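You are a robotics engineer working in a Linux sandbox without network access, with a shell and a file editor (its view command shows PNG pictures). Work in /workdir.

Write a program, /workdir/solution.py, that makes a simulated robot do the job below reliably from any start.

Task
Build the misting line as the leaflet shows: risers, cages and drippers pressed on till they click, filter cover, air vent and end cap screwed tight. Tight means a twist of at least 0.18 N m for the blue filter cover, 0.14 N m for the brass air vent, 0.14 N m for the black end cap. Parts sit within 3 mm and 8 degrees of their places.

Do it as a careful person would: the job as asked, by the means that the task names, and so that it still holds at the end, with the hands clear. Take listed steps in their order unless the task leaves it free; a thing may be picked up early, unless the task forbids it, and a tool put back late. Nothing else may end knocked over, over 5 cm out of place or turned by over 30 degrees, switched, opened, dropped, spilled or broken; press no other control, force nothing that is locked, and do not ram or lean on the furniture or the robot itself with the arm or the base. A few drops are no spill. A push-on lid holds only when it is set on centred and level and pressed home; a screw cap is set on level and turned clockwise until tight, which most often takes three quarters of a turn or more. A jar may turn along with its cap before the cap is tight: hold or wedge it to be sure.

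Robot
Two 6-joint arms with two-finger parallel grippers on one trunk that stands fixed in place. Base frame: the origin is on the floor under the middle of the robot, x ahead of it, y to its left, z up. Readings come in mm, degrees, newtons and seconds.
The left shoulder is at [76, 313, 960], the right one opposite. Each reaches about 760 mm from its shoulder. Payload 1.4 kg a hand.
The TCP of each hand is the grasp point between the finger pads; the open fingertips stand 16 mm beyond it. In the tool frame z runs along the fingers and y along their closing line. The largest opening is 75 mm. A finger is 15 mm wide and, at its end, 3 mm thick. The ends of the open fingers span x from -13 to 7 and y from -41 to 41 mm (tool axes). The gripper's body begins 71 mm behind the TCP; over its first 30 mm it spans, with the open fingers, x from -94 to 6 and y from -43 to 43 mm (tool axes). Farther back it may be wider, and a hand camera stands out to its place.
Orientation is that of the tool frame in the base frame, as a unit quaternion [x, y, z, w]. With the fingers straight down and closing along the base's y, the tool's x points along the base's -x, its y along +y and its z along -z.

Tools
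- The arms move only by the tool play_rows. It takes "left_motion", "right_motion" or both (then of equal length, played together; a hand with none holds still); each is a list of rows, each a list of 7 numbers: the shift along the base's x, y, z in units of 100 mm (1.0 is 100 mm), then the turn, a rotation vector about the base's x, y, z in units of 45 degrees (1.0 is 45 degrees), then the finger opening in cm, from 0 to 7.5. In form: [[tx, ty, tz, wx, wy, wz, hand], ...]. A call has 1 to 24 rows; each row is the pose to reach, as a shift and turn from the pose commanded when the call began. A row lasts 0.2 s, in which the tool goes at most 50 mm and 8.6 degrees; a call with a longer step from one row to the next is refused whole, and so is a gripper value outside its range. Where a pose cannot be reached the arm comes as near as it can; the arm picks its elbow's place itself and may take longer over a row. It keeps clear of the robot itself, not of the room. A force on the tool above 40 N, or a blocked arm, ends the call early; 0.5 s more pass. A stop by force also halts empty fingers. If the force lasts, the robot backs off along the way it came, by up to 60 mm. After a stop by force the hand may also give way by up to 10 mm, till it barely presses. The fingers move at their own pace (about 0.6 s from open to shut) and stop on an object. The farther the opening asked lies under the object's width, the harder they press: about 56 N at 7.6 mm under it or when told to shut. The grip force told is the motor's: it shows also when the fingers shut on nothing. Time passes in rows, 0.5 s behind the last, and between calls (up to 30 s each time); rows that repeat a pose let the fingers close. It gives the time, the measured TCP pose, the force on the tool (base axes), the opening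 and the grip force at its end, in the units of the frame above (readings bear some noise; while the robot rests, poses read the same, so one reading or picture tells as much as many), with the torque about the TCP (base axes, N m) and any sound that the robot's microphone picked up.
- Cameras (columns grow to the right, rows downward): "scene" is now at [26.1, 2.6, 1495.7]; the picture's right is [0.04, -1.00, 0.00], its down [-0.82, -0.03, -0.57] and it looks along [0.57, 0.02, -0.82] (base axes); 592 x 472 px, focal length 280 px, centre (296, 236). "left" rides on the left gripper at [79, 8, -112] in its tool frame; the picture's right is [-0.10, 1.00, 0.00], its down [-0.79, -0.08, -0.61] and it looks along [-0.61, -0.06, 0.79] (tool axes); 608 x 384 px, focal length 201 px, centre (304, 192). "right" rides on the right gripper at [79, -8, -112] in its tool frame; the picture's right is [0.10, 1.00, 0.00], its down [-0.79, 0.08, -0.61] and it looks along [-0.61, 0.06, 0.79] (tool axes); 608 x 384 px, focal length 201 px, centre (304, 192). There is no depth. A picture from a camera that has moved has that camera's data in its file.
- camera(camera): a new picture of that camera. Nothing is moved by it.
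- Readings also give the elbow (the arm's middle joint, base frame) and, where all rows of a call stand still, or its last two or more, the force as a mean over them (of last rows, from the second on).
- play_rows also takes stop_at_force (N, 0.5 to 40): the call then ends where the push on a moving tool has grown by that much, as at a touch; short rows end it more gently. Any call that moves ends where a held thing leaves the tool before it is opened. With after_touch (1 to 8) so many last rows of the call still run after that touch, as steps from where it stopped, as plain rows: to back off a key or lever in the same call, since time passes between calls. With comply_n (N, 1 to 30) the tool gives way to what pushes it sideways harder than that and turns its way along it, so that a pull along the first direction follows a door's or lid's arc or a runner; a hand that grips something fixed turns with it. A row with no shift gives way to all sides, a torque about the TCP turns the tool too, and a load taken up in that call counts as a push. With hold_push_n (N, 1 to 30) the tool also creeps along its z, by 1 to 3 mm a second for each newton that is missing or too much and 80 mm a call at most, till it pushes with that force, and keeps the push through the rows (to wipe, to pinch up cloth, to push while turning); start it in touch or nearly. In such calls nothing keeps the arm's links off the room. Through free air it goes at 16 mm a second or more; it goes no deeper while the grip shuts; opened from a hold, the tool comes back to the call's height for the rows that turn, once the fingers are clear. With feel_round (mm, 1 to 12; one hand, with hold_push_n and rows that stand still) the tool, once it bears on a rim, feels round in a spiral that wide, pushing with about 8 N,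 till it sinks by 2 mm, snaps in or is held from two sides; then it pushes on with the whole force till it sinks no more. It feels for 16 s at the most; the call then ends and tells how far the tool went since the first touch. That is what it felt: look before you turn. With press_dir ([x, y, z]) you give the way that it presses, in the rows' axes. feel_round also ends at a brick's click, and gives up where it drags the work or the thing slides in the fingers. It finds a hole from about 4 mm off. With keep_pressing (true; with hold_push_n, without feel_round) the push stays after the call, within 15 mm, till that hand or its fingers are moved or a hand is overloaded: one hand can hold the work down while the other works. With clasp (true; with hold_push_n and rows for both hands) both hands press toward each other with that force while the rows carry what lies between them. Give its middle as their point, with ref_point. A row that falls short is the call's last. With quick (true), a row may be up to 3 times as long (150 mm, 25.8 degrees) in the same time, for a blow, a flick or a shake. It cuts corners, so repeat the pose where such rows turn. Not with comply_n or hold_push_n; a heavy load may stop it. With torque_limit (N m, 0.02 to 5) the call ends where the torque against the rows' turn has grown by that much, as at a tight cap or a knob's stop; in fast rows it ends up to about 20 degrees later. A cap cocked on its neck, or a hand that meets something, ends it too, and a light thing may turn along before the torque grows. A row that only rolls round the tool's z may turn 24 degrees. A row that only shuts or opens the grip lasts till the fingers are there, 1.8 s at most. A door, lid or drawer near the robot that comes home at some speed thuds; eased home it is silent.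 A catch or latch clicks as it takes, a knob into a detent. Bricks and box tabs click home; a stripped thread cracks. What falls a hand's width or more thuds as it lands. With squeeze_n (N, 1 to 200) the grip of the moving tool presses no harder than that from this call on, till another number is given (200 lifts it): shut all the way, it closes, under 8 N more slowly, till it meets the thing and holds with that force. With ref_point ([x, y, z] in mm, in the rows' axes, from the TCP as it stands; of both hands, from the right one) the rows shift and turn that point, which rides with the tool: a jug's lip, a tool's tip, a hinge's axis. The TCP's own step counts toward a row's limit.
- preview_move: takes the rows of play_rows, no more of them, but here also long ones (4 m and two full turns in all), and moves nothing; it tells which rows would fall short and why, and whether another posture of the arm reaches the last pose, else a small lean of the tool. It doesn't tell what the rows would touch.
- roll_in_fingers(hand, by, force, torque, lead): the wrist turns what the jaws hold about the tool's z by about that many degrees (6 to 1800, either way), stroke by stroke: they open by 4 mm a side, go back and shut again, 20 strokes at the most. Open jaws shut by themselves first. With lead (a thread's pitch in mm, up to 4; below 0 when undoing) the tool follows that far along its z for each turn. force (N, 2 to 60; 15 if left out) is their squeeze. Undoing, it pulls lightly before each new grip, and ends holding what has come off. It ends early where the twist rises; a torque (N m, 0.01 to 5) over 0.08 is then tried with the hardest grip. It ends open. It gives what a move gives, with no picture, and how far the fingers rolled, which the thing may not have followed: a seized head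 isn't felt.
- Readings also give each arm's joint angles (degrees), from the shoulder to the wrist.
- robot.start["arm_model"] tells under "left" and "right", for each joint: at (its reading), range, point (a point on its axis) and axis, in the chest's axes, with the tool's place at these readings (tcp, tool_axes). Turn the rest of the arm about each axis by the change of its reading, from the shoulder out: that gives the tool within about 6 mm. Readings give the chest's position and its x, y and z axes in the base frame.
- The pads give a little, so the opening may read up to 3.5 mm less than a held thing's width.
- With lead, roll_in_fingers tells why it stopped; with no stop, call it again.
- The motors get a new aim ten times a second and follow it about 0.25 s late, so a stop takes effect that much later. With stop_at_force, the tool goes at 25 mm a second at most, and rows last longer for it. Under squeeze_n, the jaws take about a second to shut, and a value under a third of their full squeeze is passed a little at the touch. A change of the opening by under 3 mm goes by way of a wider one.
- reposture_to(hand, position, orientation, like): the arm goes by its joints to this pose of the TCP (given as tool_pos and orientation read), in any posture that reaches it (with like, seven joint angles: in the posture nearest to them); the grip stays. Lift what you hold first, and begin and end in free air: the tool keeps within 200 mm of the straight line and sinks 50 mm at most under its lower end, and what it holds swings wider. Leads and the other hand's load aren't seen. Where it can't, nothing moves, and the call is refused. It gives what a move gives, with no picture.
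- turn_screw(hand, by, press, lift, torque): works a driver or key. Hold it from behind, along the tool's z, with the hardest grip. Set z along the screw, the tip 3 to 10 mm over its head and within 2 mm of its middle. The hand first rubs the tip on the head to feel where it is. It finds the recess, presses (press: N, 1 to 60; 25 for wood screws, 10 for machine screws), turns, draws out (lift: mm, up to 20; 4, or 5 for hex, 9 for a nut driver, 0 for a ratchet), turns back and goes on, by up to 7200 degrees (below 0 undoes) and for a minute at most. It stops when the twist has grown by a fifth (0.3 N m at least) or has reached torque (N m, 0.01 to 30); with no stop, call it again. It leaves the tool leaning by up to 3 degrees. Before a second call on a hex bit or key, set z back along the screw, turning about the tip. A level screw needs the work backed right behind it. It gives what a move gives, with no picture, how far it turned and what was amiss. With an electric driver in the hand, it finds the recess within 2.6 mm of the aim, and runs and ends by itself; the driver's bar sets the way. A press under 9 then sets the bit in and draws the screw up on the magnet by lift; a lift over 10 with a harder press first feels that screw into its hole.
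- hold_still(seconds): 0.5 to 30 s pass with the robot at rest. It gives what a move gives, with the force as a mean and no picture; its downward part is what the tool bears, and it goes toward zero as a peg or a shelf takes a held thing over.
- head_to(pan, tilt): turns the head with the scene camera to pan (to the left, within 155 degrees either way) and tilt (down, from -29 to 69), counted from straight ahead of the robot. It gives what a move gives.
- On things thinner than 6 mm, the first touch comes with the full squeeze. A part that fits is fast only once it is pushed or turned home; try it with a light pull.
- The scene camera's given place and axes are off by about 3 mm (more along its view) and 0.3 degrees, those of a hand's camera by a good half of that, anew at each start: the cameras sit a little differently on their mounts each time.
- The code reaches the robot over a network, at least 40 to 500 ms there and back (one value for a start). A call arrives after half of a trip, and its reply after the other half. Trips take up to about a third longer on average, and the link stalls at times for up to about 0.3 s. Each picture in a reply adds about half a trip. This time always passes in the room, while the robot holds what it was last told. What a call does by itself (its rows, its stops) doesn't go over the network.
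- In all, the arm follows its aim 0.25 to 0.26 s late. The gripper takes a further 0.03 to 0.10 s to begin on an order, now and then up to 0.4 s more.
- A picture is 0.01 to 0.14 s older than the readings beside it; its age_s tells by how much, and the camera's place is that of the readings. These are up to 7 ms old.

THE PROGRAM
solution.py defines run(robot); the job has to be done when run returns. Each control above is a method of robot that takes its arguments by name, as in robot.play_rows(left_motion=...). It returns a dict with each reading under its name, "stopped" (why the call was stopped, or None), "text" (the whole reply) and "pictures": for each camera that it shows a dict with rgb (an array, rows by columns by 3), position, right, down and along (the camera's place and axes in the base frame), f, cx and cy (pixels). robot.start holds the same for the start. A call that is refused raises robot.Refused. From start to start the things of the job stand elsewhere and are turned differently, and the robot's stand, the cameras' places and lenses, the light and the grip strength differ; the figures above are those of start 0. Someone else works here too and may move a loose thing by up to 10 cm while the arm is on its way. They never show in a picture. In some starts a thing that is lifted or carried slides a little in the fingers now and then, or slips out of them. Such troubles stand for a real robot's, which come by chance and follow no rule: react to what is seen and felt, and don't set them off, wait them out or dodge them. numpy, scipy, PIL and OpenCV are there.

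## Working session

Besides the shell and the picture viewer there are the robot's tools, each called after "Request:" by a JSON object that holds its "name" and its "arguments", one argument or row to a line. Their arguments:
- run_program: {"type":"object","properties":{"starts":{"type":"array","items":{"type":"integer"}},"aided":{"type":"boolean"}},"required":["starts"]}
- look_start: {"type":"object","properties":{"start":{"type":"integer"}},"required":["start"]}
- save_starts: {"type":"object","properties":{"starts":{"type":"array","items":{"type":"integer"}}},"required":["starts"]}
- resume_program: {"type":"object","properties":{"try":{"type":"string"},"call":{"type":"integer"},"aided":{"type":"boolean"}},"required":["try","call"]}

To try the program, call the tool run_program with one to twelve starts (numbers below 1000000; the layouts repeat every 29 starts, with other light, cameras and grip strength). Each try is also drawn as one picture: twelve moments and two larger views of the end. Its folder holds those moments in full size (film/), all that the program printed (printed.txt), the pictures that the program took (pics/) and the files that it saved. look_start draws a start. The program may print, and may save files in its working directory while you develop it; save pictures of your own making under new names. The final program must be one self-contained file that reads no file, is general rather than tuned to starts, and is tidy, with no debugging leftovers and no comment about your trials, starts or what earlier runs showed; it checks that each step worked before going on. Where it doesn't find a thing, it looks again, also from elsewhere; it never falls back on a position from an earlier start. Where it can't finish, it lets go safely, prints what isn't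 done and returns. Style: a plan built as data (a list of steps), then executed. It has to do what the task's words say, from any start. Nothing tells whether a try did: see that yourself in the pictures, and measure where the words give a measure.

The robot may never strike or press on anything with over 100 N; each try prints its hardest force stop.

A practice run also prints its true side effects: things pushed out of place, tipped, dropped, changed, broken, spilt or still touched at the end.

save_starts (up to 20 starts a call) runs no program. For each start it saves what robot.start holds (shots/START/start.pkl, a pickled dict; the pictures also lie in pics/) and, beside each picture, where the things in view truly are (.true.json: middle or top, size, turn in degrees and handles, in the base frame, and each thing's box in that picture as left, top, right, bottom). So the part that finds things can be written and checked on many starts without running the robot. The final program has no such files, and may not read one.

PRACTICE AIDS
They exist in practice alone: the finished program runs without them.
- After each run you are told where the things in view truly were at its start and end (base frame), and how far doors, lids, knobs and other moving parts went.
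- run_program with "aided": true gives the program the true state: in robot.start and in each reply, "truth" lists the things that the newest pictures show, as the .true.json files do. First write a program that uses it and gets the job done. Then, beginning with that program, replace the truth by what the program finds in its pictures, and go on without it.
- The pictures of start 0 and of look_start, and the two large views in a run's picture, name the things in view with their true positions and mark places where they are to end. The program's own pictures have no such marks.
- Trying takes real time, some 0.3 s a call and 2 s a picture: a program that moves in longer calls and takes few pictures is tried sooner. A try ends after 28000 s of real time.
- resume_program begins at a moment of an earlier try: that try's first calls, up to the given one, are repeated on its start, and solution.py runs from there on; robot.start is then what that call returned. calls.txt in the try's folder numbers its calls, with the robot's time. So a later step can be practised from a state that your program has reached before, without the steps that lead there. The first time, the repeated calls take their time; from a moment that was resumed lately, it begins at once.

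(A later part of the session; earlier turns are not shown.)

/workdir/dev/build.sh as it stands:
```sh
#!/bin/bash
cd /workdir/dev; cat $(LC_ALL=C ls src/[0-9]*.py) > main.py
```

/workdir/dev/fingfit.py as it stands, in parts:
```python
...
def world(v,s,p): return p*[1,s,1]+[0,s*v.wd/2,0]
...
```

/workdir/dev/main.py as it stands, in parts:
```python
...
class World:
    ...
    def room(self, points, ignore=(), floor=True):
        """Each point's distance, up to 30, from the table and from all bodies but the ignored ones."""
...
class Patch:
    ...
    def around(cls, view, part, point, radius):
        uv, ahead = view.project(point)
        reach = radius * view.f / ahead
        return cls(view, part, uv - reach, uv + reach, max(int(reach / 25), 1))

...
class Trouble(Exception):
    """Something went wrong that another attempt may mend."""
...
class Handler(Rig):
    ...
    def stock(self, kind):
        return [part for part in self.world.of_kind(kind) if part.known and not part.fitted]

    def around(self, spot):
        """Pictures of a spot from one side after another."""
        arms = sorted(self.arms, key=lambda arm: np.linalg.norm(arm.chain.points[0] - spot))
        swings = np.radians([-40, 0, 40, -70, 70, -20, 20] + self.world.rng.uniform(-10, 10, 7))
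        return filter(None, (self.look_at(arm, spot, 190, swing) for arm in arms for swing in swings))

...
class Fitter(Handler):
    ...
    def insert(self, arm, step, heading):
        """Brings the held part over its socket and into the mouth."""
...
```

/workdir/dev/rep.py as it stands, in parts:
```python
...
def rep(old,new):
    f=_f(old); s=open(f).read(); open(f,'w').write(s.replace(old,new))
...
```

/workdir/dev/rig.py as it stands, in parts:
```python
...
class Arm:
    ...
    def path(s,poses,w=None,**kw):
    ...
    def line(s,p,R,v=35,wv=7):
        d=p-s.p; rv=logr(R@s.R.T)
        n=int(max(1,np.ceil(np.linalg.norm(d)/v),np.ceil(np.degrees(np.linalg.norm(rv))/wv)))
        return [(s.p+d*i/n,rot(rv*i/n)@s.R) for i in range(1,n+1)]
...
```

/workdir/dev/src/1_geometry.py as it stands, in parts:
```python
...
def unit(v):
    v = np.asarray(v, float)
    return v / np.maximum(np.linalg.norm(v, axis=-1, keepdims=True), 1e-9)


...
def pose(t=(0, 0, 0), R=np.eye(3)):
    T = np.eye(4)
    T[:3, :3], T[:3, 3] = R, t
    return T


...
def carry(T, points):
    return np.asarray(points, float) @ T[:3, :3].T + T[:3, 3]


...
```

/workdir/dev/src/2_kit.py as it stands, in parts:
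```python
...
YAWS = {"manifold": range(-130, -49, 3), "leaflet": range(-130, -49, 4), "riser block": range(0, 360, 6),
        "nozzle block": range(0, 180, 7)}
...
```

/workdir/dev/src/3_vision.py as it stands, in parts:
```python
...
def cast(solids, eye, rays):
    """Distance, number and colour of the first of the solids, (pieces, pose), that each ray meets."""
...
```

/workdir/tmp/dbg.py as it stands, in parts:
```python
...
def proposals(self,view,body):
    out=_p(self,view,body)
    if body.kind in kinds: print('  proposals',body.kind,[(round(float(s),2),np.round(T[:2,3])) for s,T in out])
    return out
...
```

```bash
cd /workdir/dev; cat src/6_rig.py
```

```text
# ---------------------------------------------------------------- moving and looking

HEAD_POSES = ((0, 52), (8, 56), (-8, 48))
# For each hand, the places that it looks at, in the manifold's frame.
LOOKOUTS = (((80, -90), (-70, -90), (170, -170), (-90, 40), (130, 40)),
            ((320, -90), (480, -20), (230, -170), (480, -170), (330, 50)))


class Trouble(Exception):
    """Something went wrong that another attempt may mend."""


class Rig:
    """The robot's controls, kept in step with the model."""

    def __init__(self, robot):
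        self.robot, self.world = robot, World()
        self.arms = [Arm(self.world, robot.start, side) for side in ("left", "right")]
        self.head, self.heard, self.surveyed = Body(self.world, "camera"), "", False
        self.blocked = []       # poses at which a hand has met something that the model lacks

    def call(self, name, **arguments):
        try:
            reply = getattr(self.robot, name)(**arguments)
        except self.robot.Refused as refusal:
            raise Trouble(f"{name} was refused: {refusal}")
        if name != "camera":
            for arm in self.arms:
                arm.update(reply)
        self.heard += str(reply.get("heard", ""))
        return reply

    def turn_head(self, pan, tilt):
        self.call("head_to", pan=pan, tilt=tilt)
        self.head.local = None

    def look(self, arm=None):
        """Takes a picture with a hand's camera, or the head's, and corrects the model by it."""
        name = arm.side if arm else "scene"
        picture = self.call("camera", camera=name)["pictures"][name]
        if arm:
            arm.pictured(picture)
        elif not self.head.known:
            self.head.put(None, picture_pose(picture), spread(2.5, 3.5, 0.35, 0.35))
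        view = View(picture, arm.camera if arm else self.head)
        self.world.observe(view)
        return view

    def send(self, arm, steps, opening=None, **options):
        """Plays rows given as shift and turn from the commanded pose."""
        arm.opening = float(np.clip(arm.opening if opening is None else opening, 0, 75))
        rows = [[*map(float, np.r_[step[:3] / 100, step[3:] / (45 * DEG)]), arm.opening / 10] for step in steps]
        return self.call("play_rows", **{arm.side + "_motion": rows}, **options)

    def follow(self, arm, path, opening=None, lead=2.5, bearing=0, **options):
        """Moves through a list of joint readings; a stop on the way is a Trouble unless an option asks for one."""
        if path is None:
            raise Trouble("out of reach")
        for first in range(0, len(path), 24):
            aims = arm.aims(path[first:first + 24], lead)
            if bearing:
                aims[1:] = [q + arm.strain(q, bearing) for q in aims[1:]]
            poses = [arm.chain.forward(q)[0] for q in aims]
            reply = self.send(arm, [gap(poses[0], T) for T in poses[1:]], opening, **options)
            arm.lead = aims[-1] - arm.here() if bearing else np.clip(aims[-1] - arm.here(), -FRICTION, FRICTION)
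            if reply["stopped"]:
                arm.lead = np.zeros(6)
                if not options:
                    self.blocked.append(arm.pose)
                    raise Trouble(f"the {arm.side} arm was stopped: {reply['stopped']}")
                break
        return reply

    def push(self, arm, q, force):
        """Aims at joint readings, and so far beyond them that the hand bears straight down there with the force."""
        start, strain = arm.here() + arm.lead, arm.strain(q, force)
        aim = q + strain + np.clip(strain, -FRICTION, FRICTION) * (STIFFNESS > 10)
        poses = [arm.chain.forward(start + (aim - start) * share)[0] for share in (0, *eased(4))]
        reply = self.send(arm, [gap(poses[0], T) for T in poses[1:]])
        arm.lead = aim - arm.here()
        if reply["stopped"]:
            raise Trouble(f"the {arm.side} arm was stopped: {reply['stopped']}")

    def nod(self, arm, rise):
        q = arm.here()
        self.follow(arm, [arm.nodded(q, rise * share) for share in eased(2)])

    def relax(self, arm):
        """Takes the strain off the arm: the pose that it has becomes its aim."""
        self.call("reposture_to", hand=arm.side, position=arm.told[:3, 3].tolist(),
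                  orientation=Rotation.from_matrix(arm.told[:3, :3]).as_quat().tolist(),
                  like=np.insert(arm.q / DEG, 2, 0).tolist())
        arm.lead = np.zeros(6)

    def move(self, arm, target, speed=30, opening=None, **options):
        return self.follow(arm, arm.straight(arm.here(), target, speed, margin=0.1), opening, **options)

    def settle(self, arm, target, level, height, tries=5):
        """Corrects the soft arm until it rests at the target, asking less with each try. Tells whether it does."""
        for count in range(tries + 1):
            error = gap(arm.pose, target() if callable(target) else target)
            off = max(np.hypot(*error[:2]) / level, abs(error[2]) / height, np.linalg.norm(error[3:]) / (1.2 * DEG))
            if off < 1 + max(count - 1, 0) * 0.3:
                return True
            if count < tries:
                self.move(arm, moved(arm.pose, error * [0.65, 0.65, 0.5, 0.4, 0.4, 0.4]), 10, lead=0)
        return False

    def grip(self, arm, opening, squeeze=None):
        options = {"squeeze_n": squeeze} if squeeze else {}
        return self.send(arm, [np.zeros(6)] * 3, opening, **options)

    def travel(self, arm, target, opening=None):
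        """Goes up, over and down to a pose in free air, above everything that stands loose."""
        world, q, goal = self.world, arm.here(), arm.angles(target, margin=0.3)
        points = arm.points(max(arm.width, opening or 0))
        tops = [body.corners()[:, 2].max() for body in world.bodies
                if body.known and body.kind != "leaflet" and not body.fitted and body is not arm.load]
        floor = max(tops, default=TABLE + 200) + 20
        if goal is None:
            raise Trouble("out of reach")
        for arch, extra in itertools.product((0, 70, 140), (0, 25, 50, 80, 120)):
            up, down = (self.lifted(arm, at, points, floor + extra) for at in (q, goal))
            over = arm.sweep(up[-1], down[-1], arch)
            if all(world.room(carry(arm.pose_at(at), points), [arm.load]).min() > 11 for at in over[1:-2]):
                if len(up) > 1:
                    self.follow(arm, up[1:])
                return self.follow(arm, arm.sweep(arm.here(), down[-1], arch) + down[::-1], opening)
        raise Trouble("no free way")

    @staticmethod
    def lifted(arm, q, points, floor):
        """The way straight up from q until the points are above the floor, leaning forward where reach runs out."""
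        T = arm.pose_at(q)
        rise = floor - carry(T, points)[:, 2].min()
        if rise > 3:
            for lean in (0, 5, 10, 20):
                top = moved(raised(T, rise), np.r_[0, 0, 0, -T[:3, 1] * lean * DEG])
                path = arm.straight(q, top)
                if path:
                    return [q] + path
        return [q]

    def park(self, arm):
        sign = 1 if arm.side == "left" else -1
        target = pose((320, 420 * sign, 1010), tool_axes(0, 25 * DEG))
        if np.linalg.norm(gap(arm.pose, target)[:3]) > 40:
            self.travel(arm, target)

    def clear_for(self, arm):
        for other in self.arms:
            if other is not arm:
                self.park(other)

    def viewpoint(self, arm, point, distance, swing):
        """A pose from which the hand's camera looks down at the point, past the fingers."""
        for tilt in (20, 30, 40, 50, 60):
            R = tool_axes(arm.chain.heading(point) + swing, tilt * DEG)
            sight = unit(R @ arm.mount[:3, :3] @ [0, -0.5, 1])
            T = pose(point - sight * distance - R @ arm.mount[:3, 3], R)
            T = raised(T, max(0, TABLE + 125 - carry(T, arm.points())[:, 2].min()))
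            for up, back in itertools.product((0, 40), (0, 40)):
                at = pose(-back * unit(sight * [1, 1, 0])) @ raised(T, up)
                q = arm.angles(at)
                if q is not None and q[2] > BENT and self.world.room(carry(at, arm.points()), [arm.load]).min() > 28:
                    return at
        return None

    def look_at(self, arm, point, distance, swing=0.0):
        target = self.viewpoint(arm, point, distance, swing)
        if target is None:
            return None
        self.clear_for(arm)
        self.travel(arm, target)
        return self.recognise(self.look(arm))

    def recognise(self, view):
        """Looks for all bodies that are missing or in doubt; those that are seen not to be there are given up."""
        world = self.world
        large = ("manifold", "leaflet") if view.camera.parent else ("manifold",)
        loose = [body for body in world.bodies if not (body.fitted or body.held or body.kind in large and body.known)
                 and (body.kind not in PACKED or any(part.parent is body for part in world.bodies))]
        for body in loose:
            if body.known and body.misses > body.sure and not (body.parent and body.parent.misses):
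                body.not_at = [] if body.sure else body.not_at[-3:] + [body.pose[:2, 3]]
                body.lose()
            elif view.camera.parent and (body.score or 0) > 0.5:
                body.sure = True
        for body in loose:
            if body.fallen or body.tumbled and body.known:
                continue
            if body.home:
                if body.local is None and body.home[0].known and not world.find_at_home(view, body):
                    world.find(view, body)
            elif not body.known or body.missed() or not (body.sure or body.parent):
                world.find(view, body)
        return view

    def survey(self):
        """Finds the kit with the head's camera, then measures it, and the arms, with the hands' cameras."""
        world = self.world
        for arm in self.arms:
            self.park(arm)
        for pan, tilt in HEAD_POSES:
            self.turn_head(pan, tilt)
            self.recognise(self.look())
            if world.line.known:
                break
        else:
            raise Trouble("the manifold isn't in sight")
        for arm, spots in zip(self.arms, LOOKOUTS):
            for distance, spot in zip((300, 260, 230), spots):
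                self.look_at(arm, carry(world.line.pose, [*spot, 0]), distance)
        self.surveyed = True
```

```bash
cd /workdir/dev; cat src/8_job.py
```

```text
# ---------------------------------------------------------------- fitting

# One part to fit. Its socket is on the manifold, x from the filter, or on the part of an earlier step.
# The part's foot enters the socket at the height mouth and ends at the height seat.
Step = namedtuple("Step", "name kind host x mouth seat fastening twist", defaults=[0.0])
LAY, CLICK, SCREW = "lay", "click", "screw"
THREAD, PITCH = 6, 2        # how far a cap comes down while it is screwed on, in all and in a turn
TWIST_MARGIN = 0.3          # what the joints' friction may add to a torque reading
ATTEMPTS = 9
STROKE = np.radians(np.arange(-60, 61, 5))
SEARCH = np.mgrid[-4:4.1:0.2, -4:4.1:0.2].reshape(2, -1).T


class Fitter(Handler):
    """Carries out the steps."""

    def __init__(self, robot):
        super().__init__(robot)
        self.parts = {kind: self.world.of_kind(kind)[0] for kind in ("manifold", *PACKED)}

    def socket(self, step, height):
        return carry(self.parts[step.host].pose, [step.x, 0, height])

    def placing(self, step, part):
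        """The part's pose from its seat."""
        return pose((-step.x, 0, -step.seat)) @ inverse(self.parts[step.host].pose) @ part.pose

    def overhang(self, step):
        """How far the parts fitted before stand out of the socket."""
        mouth = self.socket(step, step.mouth)
        return max([0] + [part.pose[2, 3] + height_of(part.kind) - mouth[2] for part in self.world.bodies
                          if part.fitted and np.linalg.norm(part.pose[:2, 3] - mouth[:2]) < 10])

    def ending(self, step):
        def stance(arm, part, hold):
            rise = step.mouth - step.seat + self.overhang(step) + 26
            best = self.stance(arm, part, hold, pose(self.socket(step, step.seat)), PARTING, rise)
            if best and step.fastening == SCREW:
                low, high = self.stroke(arm, part, hold, step, best[1])
                return (best[0] + 2 / (high - low), best[1]) if high - low > 24 * DEG else None
            return best
        return stance

    def fetch(self, step):
        """Gets a part for the step into a hand, by way of the table where no hand reaches both places."""
        for arm in self.arms:
            if arm.load:
                stance = fit_to_insert(arm.load.local) and self.ending(step)(arm, arm.load, arm.load.local)
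                if stance:
                    return arm, stance[1]
                self.put_back(arm)
        for _ in range(3):
            if not self.stock(step.kind) or any(part.fallen for part in self.world.of_kind(step.kind)):
                self.search(step.kind)
            way, place = self.route(self.stock(step.kind), self.ending(step))
            note('way', arm=way.arm.side, cost=way.cost, angles=np.degrees([np.arccos(-way.hold[2, 2]), *way[4:]]), place=place if place is None else np.r_[place[:3, 3], place[:3, 2]], sign=-way.hold[0, 2])  # DEV
            self.pick(way)
            if place is None:
                return way.arm, way.end
            self.set_down(way.arm, place, way.end)
        raise Trouble(f"the {step.kind} can't be brought to its place")

    def put_back(self, arm):
        """Puts the held part into its holder, or on a free spot of the table."""
        part = arm.load
        note('put back', part=part)  # DEV
        if part.home and part.home[0].known:
            holder, (x, _, seat) = part.home[0], part.home[1][:3, 3]
            step = Step("", part.kind, holder.kind, x, height_of(holder.kind), seat, LAY)
            stance = self.ending(step)(arm, part, part.local)
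            if stance:
                self.insert(arm, step, stance[1])
                self.push_home(arm, step)
                self.open_on(arm, part)
                part.put(*part.home, IN_HOLE)
                return self.rise(arm, part)
        for place, _ in itertools.chain(self.free_places(part), self.free_places(part, lying=True)):
            stance = self.stance(arm, part, part.local, place)
            if stance:
                return self.set_down(arm, place, stance[1], trusted=False)
        raise Trouble(f"there is no place to put the {part.kind} down")

    def insert(self, arm, step, heading):
        """Brings the held part over its socket and into the mouth."""
        def target(height):
            return bringing(arm.load.local, self.socket(step, step.mouth) + UP * height, heading)

        clear, self.heard = self.overhang(step), ""
        self.travel(arm, target(clear + 24))
        self.inspect(arm)
        if clear:
            self.move(arm, target(clear + 9), 10)
            self.settle(arm, target(clear + 5), 1.0, 2.5)
        self.move(arm, target(8), 8)
        self.settle(arm, target(4.5), 1.2, 2.5, 3)
        chance, drift = np.exp(-0.5 * ((SEARCH @ rot(UP * heading)[:2, :2] / [1.2, 0.7]) ** 2).sum(1)), np.zeros(2)
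        for count in range(14):
            if count % 2 == 0:
                self.inspect(arm)
            self.dbg = self.socket(step, step.mouth)  # DEV
            aim = SEARCH[cv2.GaussianBlur(chance.reshape(41, 41), (0, 0), 2.5).argmax()] - drift
            landed = self.tap(arm, self.socket(step, step.mouth) + [*aim, 0], heading, min(step.mouth - step.seat, 6))
            if landed is None:
                return
            chance *= 1 - 0.7 * np.exp(-(np.linalg.norm(SEARCH - aim - landed, axis=1) / 0.7) ** 4)
            drift += (np.clip(landed, -2, 2) - drift) / min(count + 2, 4)
        self.move(arm, target(clear + 24), 10)
        if step.name:
            self.put_back(arm)
        raise Trouble(f"the {step.kind} doesn't go in")

    def tap(self, arm, mouth, heading, depth):
        """Touches the part down lightly. If it stays on the rim, lifts it again and tells where it landed."""
        def place():
            return arm.load.pose[:3, 3] - mouth

        landing = arm.angles(bringing(arm.load.local, mouth, heading), arm.here(), margin=0.1)
        if landing is None:
            raise Trouble("out of reach")
        self.settle(arm, lambda: arm.pose_at(arm.nodded(landing, np.clip(place()[2], 2.5, 5))), 0.45, 1.5, 4)
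        aim = place()  # DEV
        self.nod(arm, -place()[2] - 3.5)
        touched = place()
        if touched[2] > -0.55 * depth:
            self.push(arm, arm.nodded(arm.here(), -max(touched[2], 0)), 1.5)
        pressed = place()
        note('in' if pressed[2] < -0.55 * depth else 'rim', aim=aim, nod=touched, at=pressed, want=(mouth - self.dbg)[:2], force=arm.force, elbow=arm.q[2] / DEG)  # DEV
        if pressed[2] < -0.55 * depth:
            return None
        self.relax(arm)
        self.nod(arm, 4.5 - place()[2])
        return (0.7 * touched + 0.3 * pressed)[:2]

    def push_home(self, arm, step, regrip=True):
        """Presses the part straight down, a little harder each time, until it has clicked or is seen to be down."""
        def down():
            place = self.placing(step, part)[:3, 3] - UP * rest
            return np.hypot(*place[:2]) < 2.8 and place[2] < (4.5 if step.fastening == LAY else 2.8)

        part, rest, clicks = arm.load, THREAD * (step.fastening == SCREW), step.fastening == CLICK
        seated = bringing(part.local, self.socket(step, step.seat + rest), heading_of(arm.pose))
        self.follow(arm, arm.straight(arm.here(), raised(seated, 2), 5, 0.1), bearing=0.5)
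        for force in (2, 4, 7):
            self.push(arm, arm.angles(seated, arm.here(), margin=-1), force)
            if not clicks:
                self.look(arm)
            note('push', n=force, at=self.placing(step, part)[:3, 3] - UP * rest, force=arm.force, heard=self.heard, part=part)  # DEV
            if "snap" in self.heard if clicks else down():
                return
            if force > 2 and (not clicks or self.placing(step, part)[2, 3] > 6):
                break
        if clicks and regrip:
            self.inspect(arm)
            if down() and (part.score or 0) > 0.5:      # it is cocked in its hole, and rights itself when let go
                self.open_on(arm, part)
                self.grip(arm, 0)
                arm.hold(part, inverse(arm.pose) @ pose(self.socket(step, step.seat + 1)))
                note('regrip', width=arm.width)  # DEV
                return self.push_home(arm, step, regrip=False)
        raise Trouble(f"the {step.kind} doesn't go home")

    def stroke(self, arm, cap, hold, step, heading):
        """The headings between which the hand can swing about a cap, with room and with its elbow bent."""
        free = [self.ease(arm, bringing(hold, self.socket(step, step.seat), heading + swing),
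                          GRIPS[cap.kind][1] + PARTING, [cap], 12, BENT) is not None for swing in STROKE]
        middle = len(STROKE) // 2
        left, right = ((side + [False]).index(False) for side in (free[middle + 1:], free[middle - 1::-1]))
        return heading + STROKE[middle - right], heading + STROKE[middle + left]

    def swing(self, arm, cap, hold, end, speed, **options):
        """Swings the hand about a cap, to a heading; slowly where the elbow has far to go."""
        start, q = heading_of(arm.pose), arm.here()
        for rows in abs(end - start) / speed / DEG * np.array([1, 1.4, 2]):
            headings = start + (end - start) * eased(rows)
            path = arm.along(q, [bringing(hold, cap.pose[:3, 3], heading) for heading in headings])
            if path is None or np.abs(np.diff(path, axis=0))[:, 2].max() < 0.75 * speed * DEG:
                break
        return self.follow(arm, path and path + path[-1:] * 2, **options)

    def screw(self, arm, step, cap):
        """Turns a cap clockwise, stroke by stroke, until it is tight. The fingers begin and end open."""
        hold, turned = holding(cap.kind, np.arccos(-arm.pose[2, 2])), 0
        low, high = self.stroke(arm, cap, hold, step, heading_of(arm.pose))
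        note('stroke', range=np.degrees([low, high]), tilt=np.arccos(-arm.pose[2, 2]) / DEG)  # DEV
        if high - low < 19 * DEG:
            raise Trouble(f"there is no room to turn the {cap.kind}")
        for count in range(int(1700 * DEG / (high - low + 0.1) * 1.3)):
            self.swing(arm, cap, hold, high, 7)
            if count < 2 or count % 4 == 0:
                self.look(arm)
            self.settle(arm, bringing(hold, cap.pose[:3, 3], high), 1.5, 2.5, 3)
            self.grip(arm, 0)
            if abs(arm.width + 1.4 - GRIPS[cap.kind][1]) > 3:
                self.open_on(arm, cap)
                raise Trouble(f"the grip on the {cap.kind} is wrong")
            start, tight = heading_of(arm.pose), False
            while not tight and heading_of(arm.pose) > low + 12 * DEG:
                if not self.swing(arm, cap, hold, low + 3 * DEG, 5, lead=0, bearing=1.5,
                                  torque_limit=0.3 if turned > 800 * DEG else 0.45)["stopped"]:
                    break
                tight = self.tighten(arm, step, cap, low)
            turn = start - heading_of(arm.pose)
            turned += turn
            note('turn', turned=turned / DEG, part=cap, at=self.placing(step, cap)[:3, 3], off=carry(arm.pose, PINCH) - carry(cap.pose, UP * GRIPS[cap.kind][0]), torque=arm.torque, force=arm.force, w=arm.width)  # DEV
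            cap.local = raised(cap.local, -min(PITCH * turn / (2 * np.pi), max(self.placing(step, cap)[2, 3], 0)))
            cap.loosen(spread(0, 0.3, 0))
            self.open_on(arm, cap)
            if tight:
                return
        raise Trouble(f"the {cap.kind} doesn't get tight")

    def tighten(self, arm, step, cap, low):
        """Turns on by small steps. Tells whether the twist has risen well above what is asked."""
        for count in range(10):
            if heading_of(arm.pose) < low or count > 3 and arm.torque[2] < 0.15:
                break
            nudge = gap(arm.pose, swung(arm.pose, cap.pose[:3, 3], -2.5 * DEG))
            self.send(arm, [nudge / 2] + [nudge] * 4)
            note('tighten', heading=heading_of(arm.pose) / DEG, torque=arm.torque, heard=self.heard)  # DEV
            if arm.torque[2] > step.twist + TWIST_MARGIN:
                return True
        return False

    def begun(self, step):
        """The Way to a cap that an earlier attempt has left on its thread, or None."""
        caps = [cap for cap in self.stock(step.kind) if step.fastening == SCREW and not cap.held
                and np.linalg.norm(self.placing(step, cap)[:3, 3] - UP * THREAD / 2) < THREAD]
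        return self.way(caps, self.at(), self.ending(step)) if caps else None

    def fit(self, step):
        host, seat, way = self.parts[step.host], pose((step.x, 0, step.seat)), self.begun(step)
        if way:
            arm, part = way.arm, way.part
            self.approach(way)
        else:
            arm, heading = self.fetch(step)
            part = arm.load
            self.insert(arm, step, heading)
            self.push_home(arm, step)
            self.open_on(arm, part)
            part.put(host, raised(seat, THREAD), spread(0.3, 0.7, 1), spread(0.5, 1.5, 2))
        if step.fastening == SCREW:
            self.screw(arm, step, part)
        part.put(host, seat, spread(0.4, 1, 1.5), spread(2, 5, 5))
        if step.fastening == CLICK:
            self.accept(step, part)
        self.rise(arm, part)
        note('left', part=part, at=self.placing(step, part)[:3, 3], lean=np.degrees(self.placing(step, part)[:2, 2]))  # DEV
        if not part.fitted:
            self.confirm(arm, step, part)

    def accept(self, step, part):
        part.fitted, self.parts[step.name] = True, part
        seat = part.local if step.fastening == LAY else pose((step.x, 0, step.seat))
        part.put(part.parent, seat, spread(0.3, 0.3, 0.7))

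    def confirm(self, arm, step, part):
        """Makes sure by sight that a part which has been let go sits in its place."""
        for again in (True, False):
            place = self.placing(step, part)
            if (part.score or 0) > 0.33 and np.linalg.norm(place[:3, 3]) < 3 and place[2, 2] > np.cos(8 * DEG):
                return self.accept(step, part)
            if again:
                self.rise(arm, part)
        if part.missed():
            part.lose(fallen=True)
        raise Trouble(f"the {step.kind} doesn't sit in its place")

    def recover(self, empty):
        """After a trouble: notes what has been lost, lifts the hands clear and, if asked, empties them."""
        for arm in self.arms:
            if arm.load and arm.width < GRIPS[arm.load.kind][1] / 2:
                note('LOST', part=arm.load, at=arm.load.pose[:3, 3], heard=self.heard)  # DEV
                part, arm.load = arm.load, None
                part.lose(fallen=True)
                self.open_on(arm, part)
            if self.world.room(carry(arm.pose, arm.points()), [arm.load]).min() < 20:
                self.relax(arm)
                if not arm.load and arm.opening == 0:
                    self.grip(arm, max(arm.width + PARTING, 20))
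                floor = carry(arm.pose, arm.points())[:, 2].min() + 40
                self.follow(arm, self.lifted(arm, arm.here(), arm.points(), floor))
                self.recognise(self.look(arm))
            if arm.load and empty:
                self.put_back(arm)

    def carry_out(self, step):
        """Tries a step until it has worked, or too often. Tells whether it is done."""
        for attempt in range(ATTEMPTS):
            try:
                if attempt:
                    self.recover(empty=attempt % 2 == 0)
                if not self.surveyed:
                    self.survey()
                if step.name not in self.parts:
                    self.fit(step)
                return True
            except Trouble as trouble:
                print(f"{step.name}: {trouble}")
                note('trouble', step=step.name, what=str(trouble), heard=self.heard)  # DEV
        return False

    def leave(self):
        """Puts down what the hands still hold, and takes them clear of everything."""
        for arm in self.arms:
            for last in (False, False, True):
                try:
                    if arm.load and last:
                        self.open_on(arm, arm.load)
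                    self.recover(empty=True)
                    self.park(arm)
                    break
                except Trouble as trouble:
                    print(f"{arm.side} hand: {trouble}")


COLOURS = {"green": GREEN_PORT, "yellow": YELLOW_PORT, "blue": BLUE_PORT}
PLAN = [
    Step("seal", "seal", "manifold", FILTER, 72, 55.5, LAY),
    Step("screen", "screen", "manifold", FILTER, 72, 55, LAY),
    Step("cover", "cover", "manifold", FILTER, 72, 60, SCREW, 0.18),
    Step("end cap", "end cap", "manifold", END, 64, 52, SCREW, 0.14),
    Step("vent", "vent", "manifold", VENT, 63, 51.5, SCREW, 0.14),
    *[Step(f"dripper {n + 1}", "dripper", "manifold", x, 62, 48.5, CLICK) for n, x in enumerate(RED_PORTS)],
    *[Step(f"{colour} riser", f"{colour} riser", "manifold", x, 62, 48.5, CLICK) for colour, x in COLOURS.items()],
    *[Step(f"{colour} nozzle", "nozzle", f"{colour} riser", 0, 87.8, 78.3, LAY) for colour in COLOURS],
    *[Step(f"{colour} spinner", "spinner", f"{colour} nozzle", 0, 28.1, 20, LAY) for colour in COLOURS],
    *[Step(f"{colour} cage", "cage", f"{colour} riser", 0, 87.8, 78.3, CLICK) for colour in COLOURS],
]


def run(robot):
    fitter = Fitter(robot)
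    left = list(itertools.dropwhile(fitter.carry_out, PLAN))
    fitter.leave()
    print("Not done: " + ", ".join(step.name for step in left) if left else "The misting line is built.")
```

```bash
cd /workdir/dev; cat src/7_handling.py; cat ../tmp/cand.py; cat ../tmp/dbg.py
```

```text
# ---------------------------------------------------------------- picking and placing

# A hold is the pose of a part in the tool's frame; start and end are the hand's headings at the ends of a carry.
Way = namedtuple("Way", "cost part arm hold start end")
SWINGS = np.radians([0, 6, -6, 12, -12, 25, -25, 40, -40, 55, -55, 70, -70, 90, -90])
TILTS = np.radians([35, 40, 30, 45, 25, 50, 55, 20, 58, 61, 63, 65, 67])
ANY_TILTS = np.radians([side * tilt for tilt in (90, 75, 105, 60, 120, 50, 135, 150, 35) for side in (1, -1)])
CANTS = np.radians([0, -30, 30])
CROSSWISE = np.radians([90, -90, 135, -135, 45, -45])       # ways to lay a part down for a new grip
AWKWARD = 2.8   # the cost from which a carry in two stages is considered
GAPE = 13       # how much wider than a part the fingers open to take it
PARTING = 8     # and to let it go


def holding(kind, tilt, cant=0.0):
    """The hold on an upright part of fingers that lean like that; canted fingers take it lower."""
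    R = tool_axes(0, tilt, cant)
    return inverse(pose(UP * (GRIPS[kind][0] - 5 * abs(cant)) - R @ PINCH, R))


def bringing(hold, foot, heading):
    """The tool's pose that sets a part, held like that, upright with its foot there."""
    R = tool_axes(heading, 0)
    R = aiming(R @ hold[:3, 2], UP) @ R
    return pose(foot - R @ hold[:3, 3], R)


def fit_to_insert(hold):
    """Whether a hold is square, and from the part's top."""
    return abs(hold[1, 2]) < 0.1 and hold[0, 2] < 0 and hold[2, 2] < -0.3


def laid(part, spot, yaw, lean):
    """The pose of a part that leans like that and touches the table, with its middle over a spot."""
    T = pose(R=rot(UP * yaw) @ rot([0, lean, 0])) @ pose(-UP * height_of(part.kind) / 2)
    return pose(spot - UP * part.corners(T)[:, 2].min()) @ T


def remembered(stance):
    """The same function of a hand, a part and a hold, worked out only once for each."""
    known = {}

    def lookup(arm, part, hold):
        key = (arm, part, hold.tobytes())
        if key not in known:
            known[key] = stance(arm, part, hold)
        return known[key]
    return lookup


def headroom(part):
    """How far a part rises above its pinch."""
    return part.corners(part.footing())[:, 2].max() - carry(part.footing(), UP * GRIPS[part.kind][0])[2]


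class Handler(Rig):
    """Picks parts up and brings them to places."""

    def ease(self, arm, T, width, ignore, rise, bend=0):
        """How awkward it is to come straight down to a pose: 0 at best, None if it can't be done."""
        q = arm.angles(T)
        top = None if q is None else arm.angles(raised(T, rise), q)
        if top is None or q[2] < bend:
            return None
        points, share = hand_points(round(width), arm.mount[1, 3]), 1.5
        need = np.minimum(0.2 + 0.12 * np.linalg.norm(points - PINCH - points * [0, 1, 0], axis=1), 11)
        for height in (0, 12, 30, 55, 85):
            share = min(share, (self.world.room(carry(raised(T, height), points), ignore) / need).min())
            if share < 0.5:
                return None
        risk = sum(3 * np.exp(-np.sum((gap(T, at) / [50, 50, 150, 0.8, 0.8, 0.8]) ** 2)) for at in self.blocked)
        return 1.5 - share + risk + (max(0.0, 62 - min(q[2], top[2]) / DEG) / 24) ** 2

    @staticmethod
    def headings(arm, hold, place):
        """The headings to try for a part at a place, the cheapest first, each with its cost."""
        ahead = arm.chain.heading(place[:3, 3])
        if place[2, 2] == 1:
            return [(0.25 * abs(swing), ahead + swing + np.arctan(hold[1, 2] / hold[0, 2])) for swing in SWINGS]
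        poses = [(place @ bringing(hold, 0, heading), heading) for heading in np.radians(range(0, 360, 7))]
        return sorted((2 * abs(T[2, 1]) + 0.25 * np.arccos(np.cos(heading_of(T) - ahead)), heading)
                      for T, heading in poses if T[2, 2] < -0.35 and abs(T[2, 1]) < 0.45)

    def stance(self, arm, part, hold, place, gape=GAPE, rise=40):
        """The cost and the heading of the best way to hold the part at a place, or None."""
        best = None
        for cost, heading in self.headings(arm, hold, place):
            if best and cost > best[0]:
                break
            awkward = self.ease(arm, place @ bringing(hold, 0, heading), GRIPS[part.kind][1] + gape, [part], rise)
            if awkward is not None and (not best or cost + awkward < best[0]):
                best = (cost + awkward, heading)
        return best

    def at(self, place=None):
        """Gives the stances of a hand, a part and a hold at a place, or where the part is."""
        def stance(arm, part, hold):
            return self.stance(arm, part, hold, part.footing() if place is None else place)
        return remembered(stance)

    def way(self, parts, beginning, ending, cant=0.0, tilts=TILTS):
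        """The best Way to carry one of the parts; beginning and ending give the stances at its two ends."""
        best = None
        for tilt, arm in itertools.product(tilts, self.arms):
            cost, hold = 0.6 * abs(abs(tilt) - tilts[0]), holding(parts[0].kind, tilt, cant)
            if best and cost > best.cost:
                continue
            starts = [(beginning(arm, part, hold), part) for part in parts]
            start, part = min([pair for pair in starts if pair[0]], key=lambda pair: pair[0], default=(None, None))
            end = start and ending(arm, part, hold)
            if end and (not best or cost + start[0] + end[0] < best.cost):
                best = Way(cost + start[0] + end[0], part, arm, hold, start[1], end[1])
        return best

    def stock(self, kind):
        return [part for part in self.world.of_kind(kind) if part.known and not part.fitted]

    def around(self, spot):
        """Pictures of a spot from one side after another."""
        arms = sorted(self.arms, key=lambda arm: np.linalg.norm(arm.chain.points[0] - spot))
        swings = np.radians([-40, 0, 40, -70, 70, -20, 20] + self.world.rng.uniform(-10, 10, 7))
        return filter(None, (self.look_at(arm, spot, 190, swing) for arm in arms for swing in swings))

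    def views(self, spots):
        """Pictures of some spots, then of the whole table: with the head's camera, and with the hands'."""
        for spot in spots:
            yield from itertools.islice(self.around(spot), 1)
        for pan, tilt in HEAD_POSES:
            for arm in self.arms:
                self.park(arm)
            self.turn_head(pan, tilt)
            yield self.recognise(self.look())
        for arm, lookouts in zip(self.arms, LOOKOUTS):
            for x, y in lookouts:
                yield from filter(None, [self.look_at(arm, carry(self.world.line.pose, [x, y, 0]), 230)])

    def search(self, kind):
        """Looks around until there is a part of a kind to take, and until any that has fallen is found."""
        parts, examined = self.world.of_kind(kind), []
        for view in self.views([np.r_[part.lost_at[:2], TABLE] for part in parts if part.fallen]):
            for part in parts:
                for spot in traces(view, part)[:2] + [part.lost_at] if part.fallen else ():
                    if part.fallen and all(np.linalg.norm(spot - other) > 25 for other in examined):
                        examined.append(spot)
                        self.examine(part, spot)
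            if self.stock(kind) and not any(part.fallen for part in parts):
                return
        for part in parts:      # what wasn't found as fallen may stand, and the other way round
            part.fallen, part.not_at = not (part.known or part.fallen), []
            part.leeway = 0 if part.known else min(part.leeway + 0.025, 0.12)
        if not self.stock(kind):
            raise Trouble(f"no {kind} is in sight")

    def examine(self, part, spot):
        """Looks at a spot from several sides, to see whether a fallen part is there, and how it lies."""
        views, clear, lost_at = [], 0, part.lost_at
        for view in self.around(spot):
            views.append(view)
            to = spot - view.pose[:3, 3]
            clear += cast(view.solids, view.pose[:3, 3], unit([to]))[0][0] > np.linalg.norm(to) - 20
            if clear == 3:
                break
        place = locate(views, part, spot) if len(views) > 1 else None
        note('examine', spot=spot, views=len(views), found=place is not None, fit=np.array(part.dbg[1:]) if len(views) > 1 else None, foot=place if place is None else place[:3, 3], axis=place if place is None else place[:3, 2])  # DEV
        if place is not None and self.world.could_rest(part, place):
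            part.tumble(place)
            scores = [part.score or 0 for _ in itertools.islice(self.around(part.corners().mean(0)), 3)]
            note('verify', scores=np.array(scores), foot=part.pose[:3, 3] if part.known else None, axis=part.pose[:3, 2] if part.known else None)  # DEV
            if part.known and max(scores, default=0) > 0.42:
                return part.stand()
            part.local, part.fallen, part.lost_at = None, True, lost_at

    def free_places(self, part, lying=False):
        """Places on the table with room around them, those in easiest reach of both hands first.

        Each is a pair of poses: where the part is let go, and where it comes to rest.
        """
        spots = np.array([(x, y, TABLE) for x in range(370, 560, 15) for y in range(-300, 301, 15)], float)
        room = np.min([self.world.room(spots + [x, y, 8], [part], floor=False)
                       for x, y in ((0, 0), (-25, 0), (0, 22), (0, -22))], axis=0)
        spots = spots[room > 27]
        while len(spots):
            spot = spots[np.argmin(np.linalg.norm(spots[:, :2] - [430, 0], axis=1))]
            spots = spots[np.linalg.norm(spots - spot, axis=1) > 55]
            yield (pose(spot),) * 2
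            for yaw in CROSSWISE if lying else ():
                level, tipped = (laid(part, spot, yaw, lean * DEG) for lean in (90, 120))
                if self.world.room(part.corners(level), [part], floor=False).min() > 12:
                    yield from ((level, level), (tipped, level))

    def stopovers(self, part, here, ending, cant):
        """Carries by way of the table: the cost of each, its first Way, and the place where that ends."""
        tilts = ANY_TILTS if part.tumbled else TILTS
        if self.way([part], here, lambda *_: (0, 0), cant, tilts):
            for place, rest in itertools.islice(self.free_places(part, part.tumbled), 70):
                first = self.way([part], here, self.at(place), cant, tilts)
                second = first and self.way([part], self.at(rest), ending)
                if second:
                    yield first.cost + second.cost + 0.5 + abs(cant) + (place is not rest), first, place

    def route(self, parts, ending):
        """The best Way for one of the parts. Where one carry is too awkward, it ends at a place on the table."""
        here, ending = self.at(), remembered(ending)
        direct = self.way(parts, here, ending)
        best = (direct.cost if direct else np.inf, direct, None)
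        for cant, part in itertools.product(CANTS, parts):
            if best[0] > AWKWARD + 2 * (part.tumbled and best[2] is not None):
                options = itertools.islice(self.stopovers(part, here, ending, cant), 5 if part.tumbled else 1)
                best = min([best, *options], key=lambda option: option[0])
        if best[1] is None:
            raise Trouble(f"no way to bring a {parts[0].kind} to its place")
        return best[1:]

    def approach(self, way):
        """Brings the open fingers down around a part."""
        part, arm, width = way.part, way.arm, GRIPS[way.part.kind][1]
        above = headroom(part) + 22

        def target(height=0.0):
            return raised(part.footing() @ bringing(way.hold, 0, way.start), height)

        self.clear_for(arm)
        self.travel(arm, target(above + 6), width + GAPE)
        planned = part.pose[:3, 3]
        self.recognise(self.look(arm))
        note('hover', part=part, moved=part.pose[:3, 3] - planned if part.known else None)  # DEV
        if not part.known or part.misses or np.linalg.norm(part.pose[:3, 3] - planned) > 8:
            raise Trouble(f"the {part.kind} isn't where it was")
        self.settle(arm, target(above), 1.5, 5)
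        self.move(arm, target(7), 12)
        self.settle(arm, target(1), 1.0, 1.5)
        self.look(arm)
        note('around', part=part, off=gap(arm.pose, target())[:3])  # DEV
        if part.missed():
            part.sure = False
            raise Trouble(f"the {part.kind} isn't between the fingers")
        if not self.settle(arm, target(), 0.8, 0.9, 11):
            raise Trouble(f"the hand doesn't come to rest at the {part.kind}")
        note('rest', off=gap(arm.pose, target())[:3], elbow=arm.q[2] / DEG)  # DEV

    def pick(self, way):
        part, arm = way.part, way.arm
        self.approach(way)
        local, opening, canted = inverse(arm.pose) @ part.pose, arm.opening, abs(way.hold[1, 2]) > 0.1
        self.grip(arm, 0, 200)
        note('grip', width=arm.width)  # DEV
        if abs(arm.width + 1.4 - GRIPS[part.kind][1]) > (2.4 if fit_to_insert(way.hold) else 8):
            self.grip(arm, opening)
            self.rise(arm, part)
            part.lose(fallen=True)
            raise Trouble(f"the grip on the {part.kind} is wrong")
        if part.parent and part.parent.kind in PACKED:
            part.parent.loosen(spread(1.5, 0, 0, 1))
        arm.hold(part, local, canted)
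        self.move(arm, raised(arm.pose, 24), 8)
        self.inspect(arm)

    def inspect(self, arm):
        """Makes sure that the hand still holds its part, and measures how."""
        part = arm.load
        before = part.local  # DEV
        if arm.width < GRIPS[part.kind][1] / 2:
            raise Trouble(f"the {part.kind} has slipped out")
        self.look(arm)
        if part.missed():
            note('unseen', part=part)  # DEV
            part.put(arm, arm.gripped, part.slack / 9, 4 * part.slack)
            self.look(arm)
            part.slack = part.slack / 4
        note('held', part=part, width=arm.width, shift=gap(before, part.local) * [1, 1, 1, 57, 57, 57])  # DEV

    def open_on(self, arm, part):
        self.relax(arm)
        self.grip(arm, max(GRIPS[part.kind][1], arm.width) + PARTING)
        arm.load = None

    def rise(self, arm, part):
        """Lifts the open fingers off a part, and looks at it."""
        self.move(arm, raised(arm.pose, headroom(part) + 25), 10)
        self.look(arm)

    def set_down(self, arm, place, heading, trusted=True):
        """Lets the held part go on the table. Unless it is trusted and seen to stand, it is to be examined anew."""
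        def target(height):
            return raised(place @ bringing(part.local, 0, heading), height)

        part = arm.load
        self.travel(arm, target(22))
        self.inspect(arm)
        self.move(arm, target(3), 8)
        self.settle(arm, target(2), 3, 2)
        self.push(arm, arm.nodded(arm.here(), TABLE - part.corners()[:, 2].min()), 1.5)
        self.open_on(arm, part)
        part.tumble(pose([*part.pose[:2, 3], place[2, 3]], place[:3, :3]))
        part.stand()
        self.rise(arm, part)
        if part.tumbled or part.missed() or not trusted:
            part.lose(fallen=True)


import sys,glob; sys.path.insert(0,'/workdir/dev')
from ov import *
rows=[]
runs=[d.split('/')[-1] for d in sorted(glob.glob('/workdir/runs/04[78]*'))][int(sys.argv[1])::2]
for run in runs:
    R=Replay(run); L=[n for n in looks(run) if n<=17]
    end=fix(pickle.load(open(f'/workdir/runs/{run}/state/17.pkl','rb'))) if os.path.exists(f'/workdir/runs/{run}/state/17.pkl') else None
    if end is None: continue
    truth={}
    for b in end.world.bodies:
        if b.known and not b.parent: truth.setdefault(b.kind,[]).append(b.pose[:2,3])
    if run.endswith('5023'): truth['seal stand']=[np.array([420,232.])]
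    for n in L:
        g,arm,v=seen(run,n,R); w=g.world
        if not arm: g.recognise(v)
        st=w.of_kind('seal stand')[0]
        if st.known and np.linalg.norm(st.pose[:2,3]-truth['seal stand'][0])>15: st.local=None
        seal=w.of_kind('seal')[0]; seal.put(*seal.home,IN_HOLE)
        for kind in ('seal stand','cover','vent','screen','cage','end cap','spinner'):
            group=w.of_kind(kind); before=[(b.parent,b.local) for b in group]; body=group[0]
            for b in group: b.local=None
            eye=v.pose[:3,3]; solids=w.solids()[1]
            corners=body.corners(np.eye(4)); middle=(corners.min(0)+corners.max(0))/2; inside=middle+(corners[::3]-middle)*0.7
            for colour,T in w.proposals(v,body):
                body.local=T; score=w.trial(v,body,STANDING*1.7); T=body.local; body.local=None
                P=carry(T,inside); d=np.linalg.norm(P-eye,axis=1)
                vis=np.mean(cast(solids,eye,unit(P-eye))[0]>d)
                uv,ah=v.project(P); inpic=np.mean((uv>0).all(1)&(uv<v.corner).all(1))
                off=min(np.linalg.norm(T[:2,3]-t) for t in truth.get(kind,[np.zeros(2)]))
                rows.append((run,n,bool(arm),kind,float(colour),float(score),vis,inpic,float(w.room(P,floor=False).min()),off,T[0,3],T[1,3]))
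            for b,(p,l) in zip(group,before): b.parent,b.local=p,l
    pickle.dump(rows,open(f'/workdir/tmp/cand{sys.argv[1]}.pkl','wb'))
import sys; sys.path.insert(0,'/workdir/dev')
from ov import *
import main
run=sys.argv[1]; R=Replay(run); kinds=sys.argv[2].split(',')
_t=World.trial; _p=World.proposals
def proposals(self,view,body):
    out=_p(self,view,body)
    if body.kind in kinds: print('  proposals',body.kind,[(round(float(s),2),np.round(T[:2,3])) for s,T in out])
    return out
def trial(self,view,body,doubt):
    s=_t(self,view,body,doubt)
    if body.kind in kinds: print('    trial',body.kind,np.round(body.pose[:3,3]),round(float(s),2))
    return s
World.trial=trial; World.proposals=proposals
for n in map(int,sys.argv[3:]):
    g,arm,v=seen(run,n,R); print('look',n,arm and arm.side,[(b.kind,b.score and round(b.score,2),b.misses) for b in g.world.bodies if b.kind in kinds]); g.recognise(v)
    print('  ->',[(b.kind,np.round(b.pose[:3,3]) if b.known else None,b.sure) for b in g.world.bodies if b.kind in kinds])
```

```bash
cd /workdir/dev; cp -r src ../tmp/src_v5; cat src/2_kit.py | sed -n 85,118p; python3 - <<'P'
import sys; sys.path.insert(0,'/workdir/dev')
from rep import rep
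rep('''    def missed(self):
        """Whether the last picture should have shown the body, but showed neither it nor a part in it."""
        best = max(member.score or 0 for member, _ in self.family())
        return self.score is not None and best < (0.25 if self.sure else 0.45)
''','''    def scores(self):
        """How well the last picture showed the body and the parts in it, as far as it should have shown them."""
        return [member.score for member, _ in self.family() if member.score is not None]

    def missed(self):
        return max(self.scores(), default=1) < (0.25 if self.sure else 0.45)

    def core(self, T):
        """Some points well inside the body at a pose."""
        corners = self.corners(np.eye(4))
        return carry(T, 0.15 * (corners.min(0) + corners.max(0)) + 0.7 * corners[::3])
''')
rep('''            if body.score is not None and not self.line.missed():
''','''            if body.scores() and not self.line.missed():
''')
rep('''        inside = middle + (corners[::3] - middle) * 0.7
        free = ((s, T) for s, T in found if self.room(carry(T, inside), floor=False).min() > -2
''','''        free = ((s, T) for s, T in found if self.room(body.core(T), floor=False).min() > -2
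''')
rep('''    def find_at_home(self, view, part):
''','''    def exposed(self, view, body):
        """Whether a body is clear of all others, and most of it in plain view."""
        points, eye = body.core(body.pose), view.pose[:3, 3]
        family = [member for member, _ in body.family()]
        bodies, solids = self.solids()
        others = [solid for other, solid in itertools.zip_longest(bodies, solids) if other not in family]
        seen = cast(others, eye, unit(points - eye))[0] > np.linalg.norm(points - eye, axis=1)
        return seen.mean() > 0.6 - 3 * body.leeway and self.room(points, family, floor=False).min() > 0

    def find_at_home(self, view, part):
''')
rep('''            if score > 0.5 and score + colour > best[0]:
''','''            if score > 0.5 and score + colour > best[0] and (body.kind in YAWS or self.exposed(view, body)):
''')
rep('''            if self.stock(kind) and not any(part.fallen for part in parts):
                return
''','''            missing = [part.parent or part for part in parts if not (part.known or part.fallen)]
            for _, T in self.world.proposals(view, missing[0])[:2] if missing and not view.camera.parent else ():
                if not self.stock(kind):
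                    self.glance(T[:3, 3])
            if self.stock(kind) and not any(part.fallen for part in parts):
                return
''')
rep('''    def views(self, spots):
        """Pictures of some spots, then of the whole table: with the head's camera, and with the hands'."""
        for spot in spots:
            yield from itertools.islice(self.around(spot), 1)
''','''    def glance(self, spot):
        return next(self.around(spot), None)

    def views(self, spots):
        """Pictures of some spots, then of the whole table: with the head's camera, and with the hands'."""
        yield from filter(None, map(self.glance, spots))
''')
rep('''        if best[1] is None:
            raise Trouble(f"no way''','''        if best[1] is None:
            for spot in [part.pose[:3, 3] for part in parts]:       # the model may be wrong about them
                self.glance(spot)
            raise Trouble(f"no way''')
P
./build.sh; grep -n "def cast" -A22 src/1_geometry.py src/3_vision.py | head -50
```

```text
def height_of(kind):
    return max(piece.corners[:, 2].max() for piece in SHAPES[kind])


def hand_shape(width):
    """The two fingers, and the rest of the hand that its camera sees, in the tool's frame."""
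    def slab(colour, side, rows):
        return Block(colour, [(x, side * (width / 2 + y), z) for z, far, outer in rows
                              for x in (6.2, far) for y in (0.155 - 0.049 * z, outer)])

    fingers = [slab(BLACK, side, rows) for side in (1, -1) for rows in (
        [(15, -1.9, 2.85), (8, -11.7, 4.05), (-5, -24.3, 6.3), (-12, -30, 7.5)], [(-12, -30, 7.5), (-44, -56, 20.7)])]
    rest = [slab(VAGUE, side, [(-43, -60, 22), (-71, -94, 33)]) for side in (1, -1)]
    rest += [box(VAGUE, (-94, 9), (-46, 46), (-102, -57)), rod(VAGUE, (-44, 0, -240), (-44, 0, -100), 33)]
    return fingers, rest


@functools.lru_cache(maxsize=None)
def hand_points(width, lens_y):
    """Points on the edges and faces of the whole hand, to test it for room."""
    fingers, rest = hand_shape(width)
    backs = [Block(VAGUE, [(x, side * (width / 2 + y), z) for x, z, outer in ((-7, 15, 3), (-21, 0, 6), (-94, -56, 26))
                           for y in (2, outer)] + [(6, side * (width / 2 + 2), -56)]) for side in (1, -1)]
    lens = Block(VAGUE, [(x, lens_y + side * y, z) for side in (1, -1)
                         for x, y, z in ((68, 25, -118), (88, 10, -104), (103, 6, -123), (85, 25, -138))])
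    blocks = fingers + backs + rest[:3] + [lens, box(VAGUE, (-15, 75), (-18, 18), (-129, -117))]
    lines = [(block.corners, None) for block in blocks]
    for block in blocks:
        lines += block.outline(None, 4 if block in fingers else 10)
    return np.vstack([points for points, _ in lines] + [rest[3].corners])


src/3_vision.py:156:def cast(solids, eye, rays):
src/3_vision.py-157-    """Distance, number and colour of the first of the solids, (pieces, pose), that each ray meets."""
src/3_vision.py-158-    depth = np.where(rays[:, 2] < -0.02, (TABLE - eye[2]) / np.minimum(rays[:, 2], -0.02), 1e4)
src/3_vision.py-159-    who, rgb = np.full(len(rays), -1), np.tile(np.array(TABLE_TOP, float), (len(rays), 1))
src/3_vision.py-160-    for number, (pieces, T) in enumerate(solids):
src/3_vision.py-161-        o, d = carry(inverse(T), eye), rays @ T[:3, :3]
src/3_vision.py-162-        for piece in pieces:
src/3_vision.py-163-            to = piece.middle - o
src/3_vision.py-164-            clear = to @ to - piece.size ** 2
src/3_vision.py-165-            near = np.flatnonzero(d @ to > (np.sqrt(clear) if clear > 0 else -np.inf))
src/3_vision.py-166-            if len(near):
src/3_vision.py-167-                t, colour, normal = piece.hit(o, d[near])
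src/3_vision.py-168-                first = t < depth[near]
src/3_vision.py-169-                near = near[first]
src/3_vision.py-170-                depth[near], who[near] = t[first], number
src/3_vision.py-171-                rgb[near] = colour[first] * (0.72 + piece.sky * normal[first] @ T[2, :3])[:, None]
src/3_vision.py-172-    return depth, who, rgb
src/3_vision.py-173-
src/3_vision.py-174-
src/3_vision.py-175-def outlines(view, solids, numbers):
src/3_vision.py-176-    """For each numbered solid, the Outline that the view should show, or None."""
src/3_vision.py-177-    eye, points, tangents, owner = view.pose[:3, 3], [np.zeros((0, 3))], [np.zeros((0, 3))], []
src/3_vision.py-178-    for number in numbers:
```

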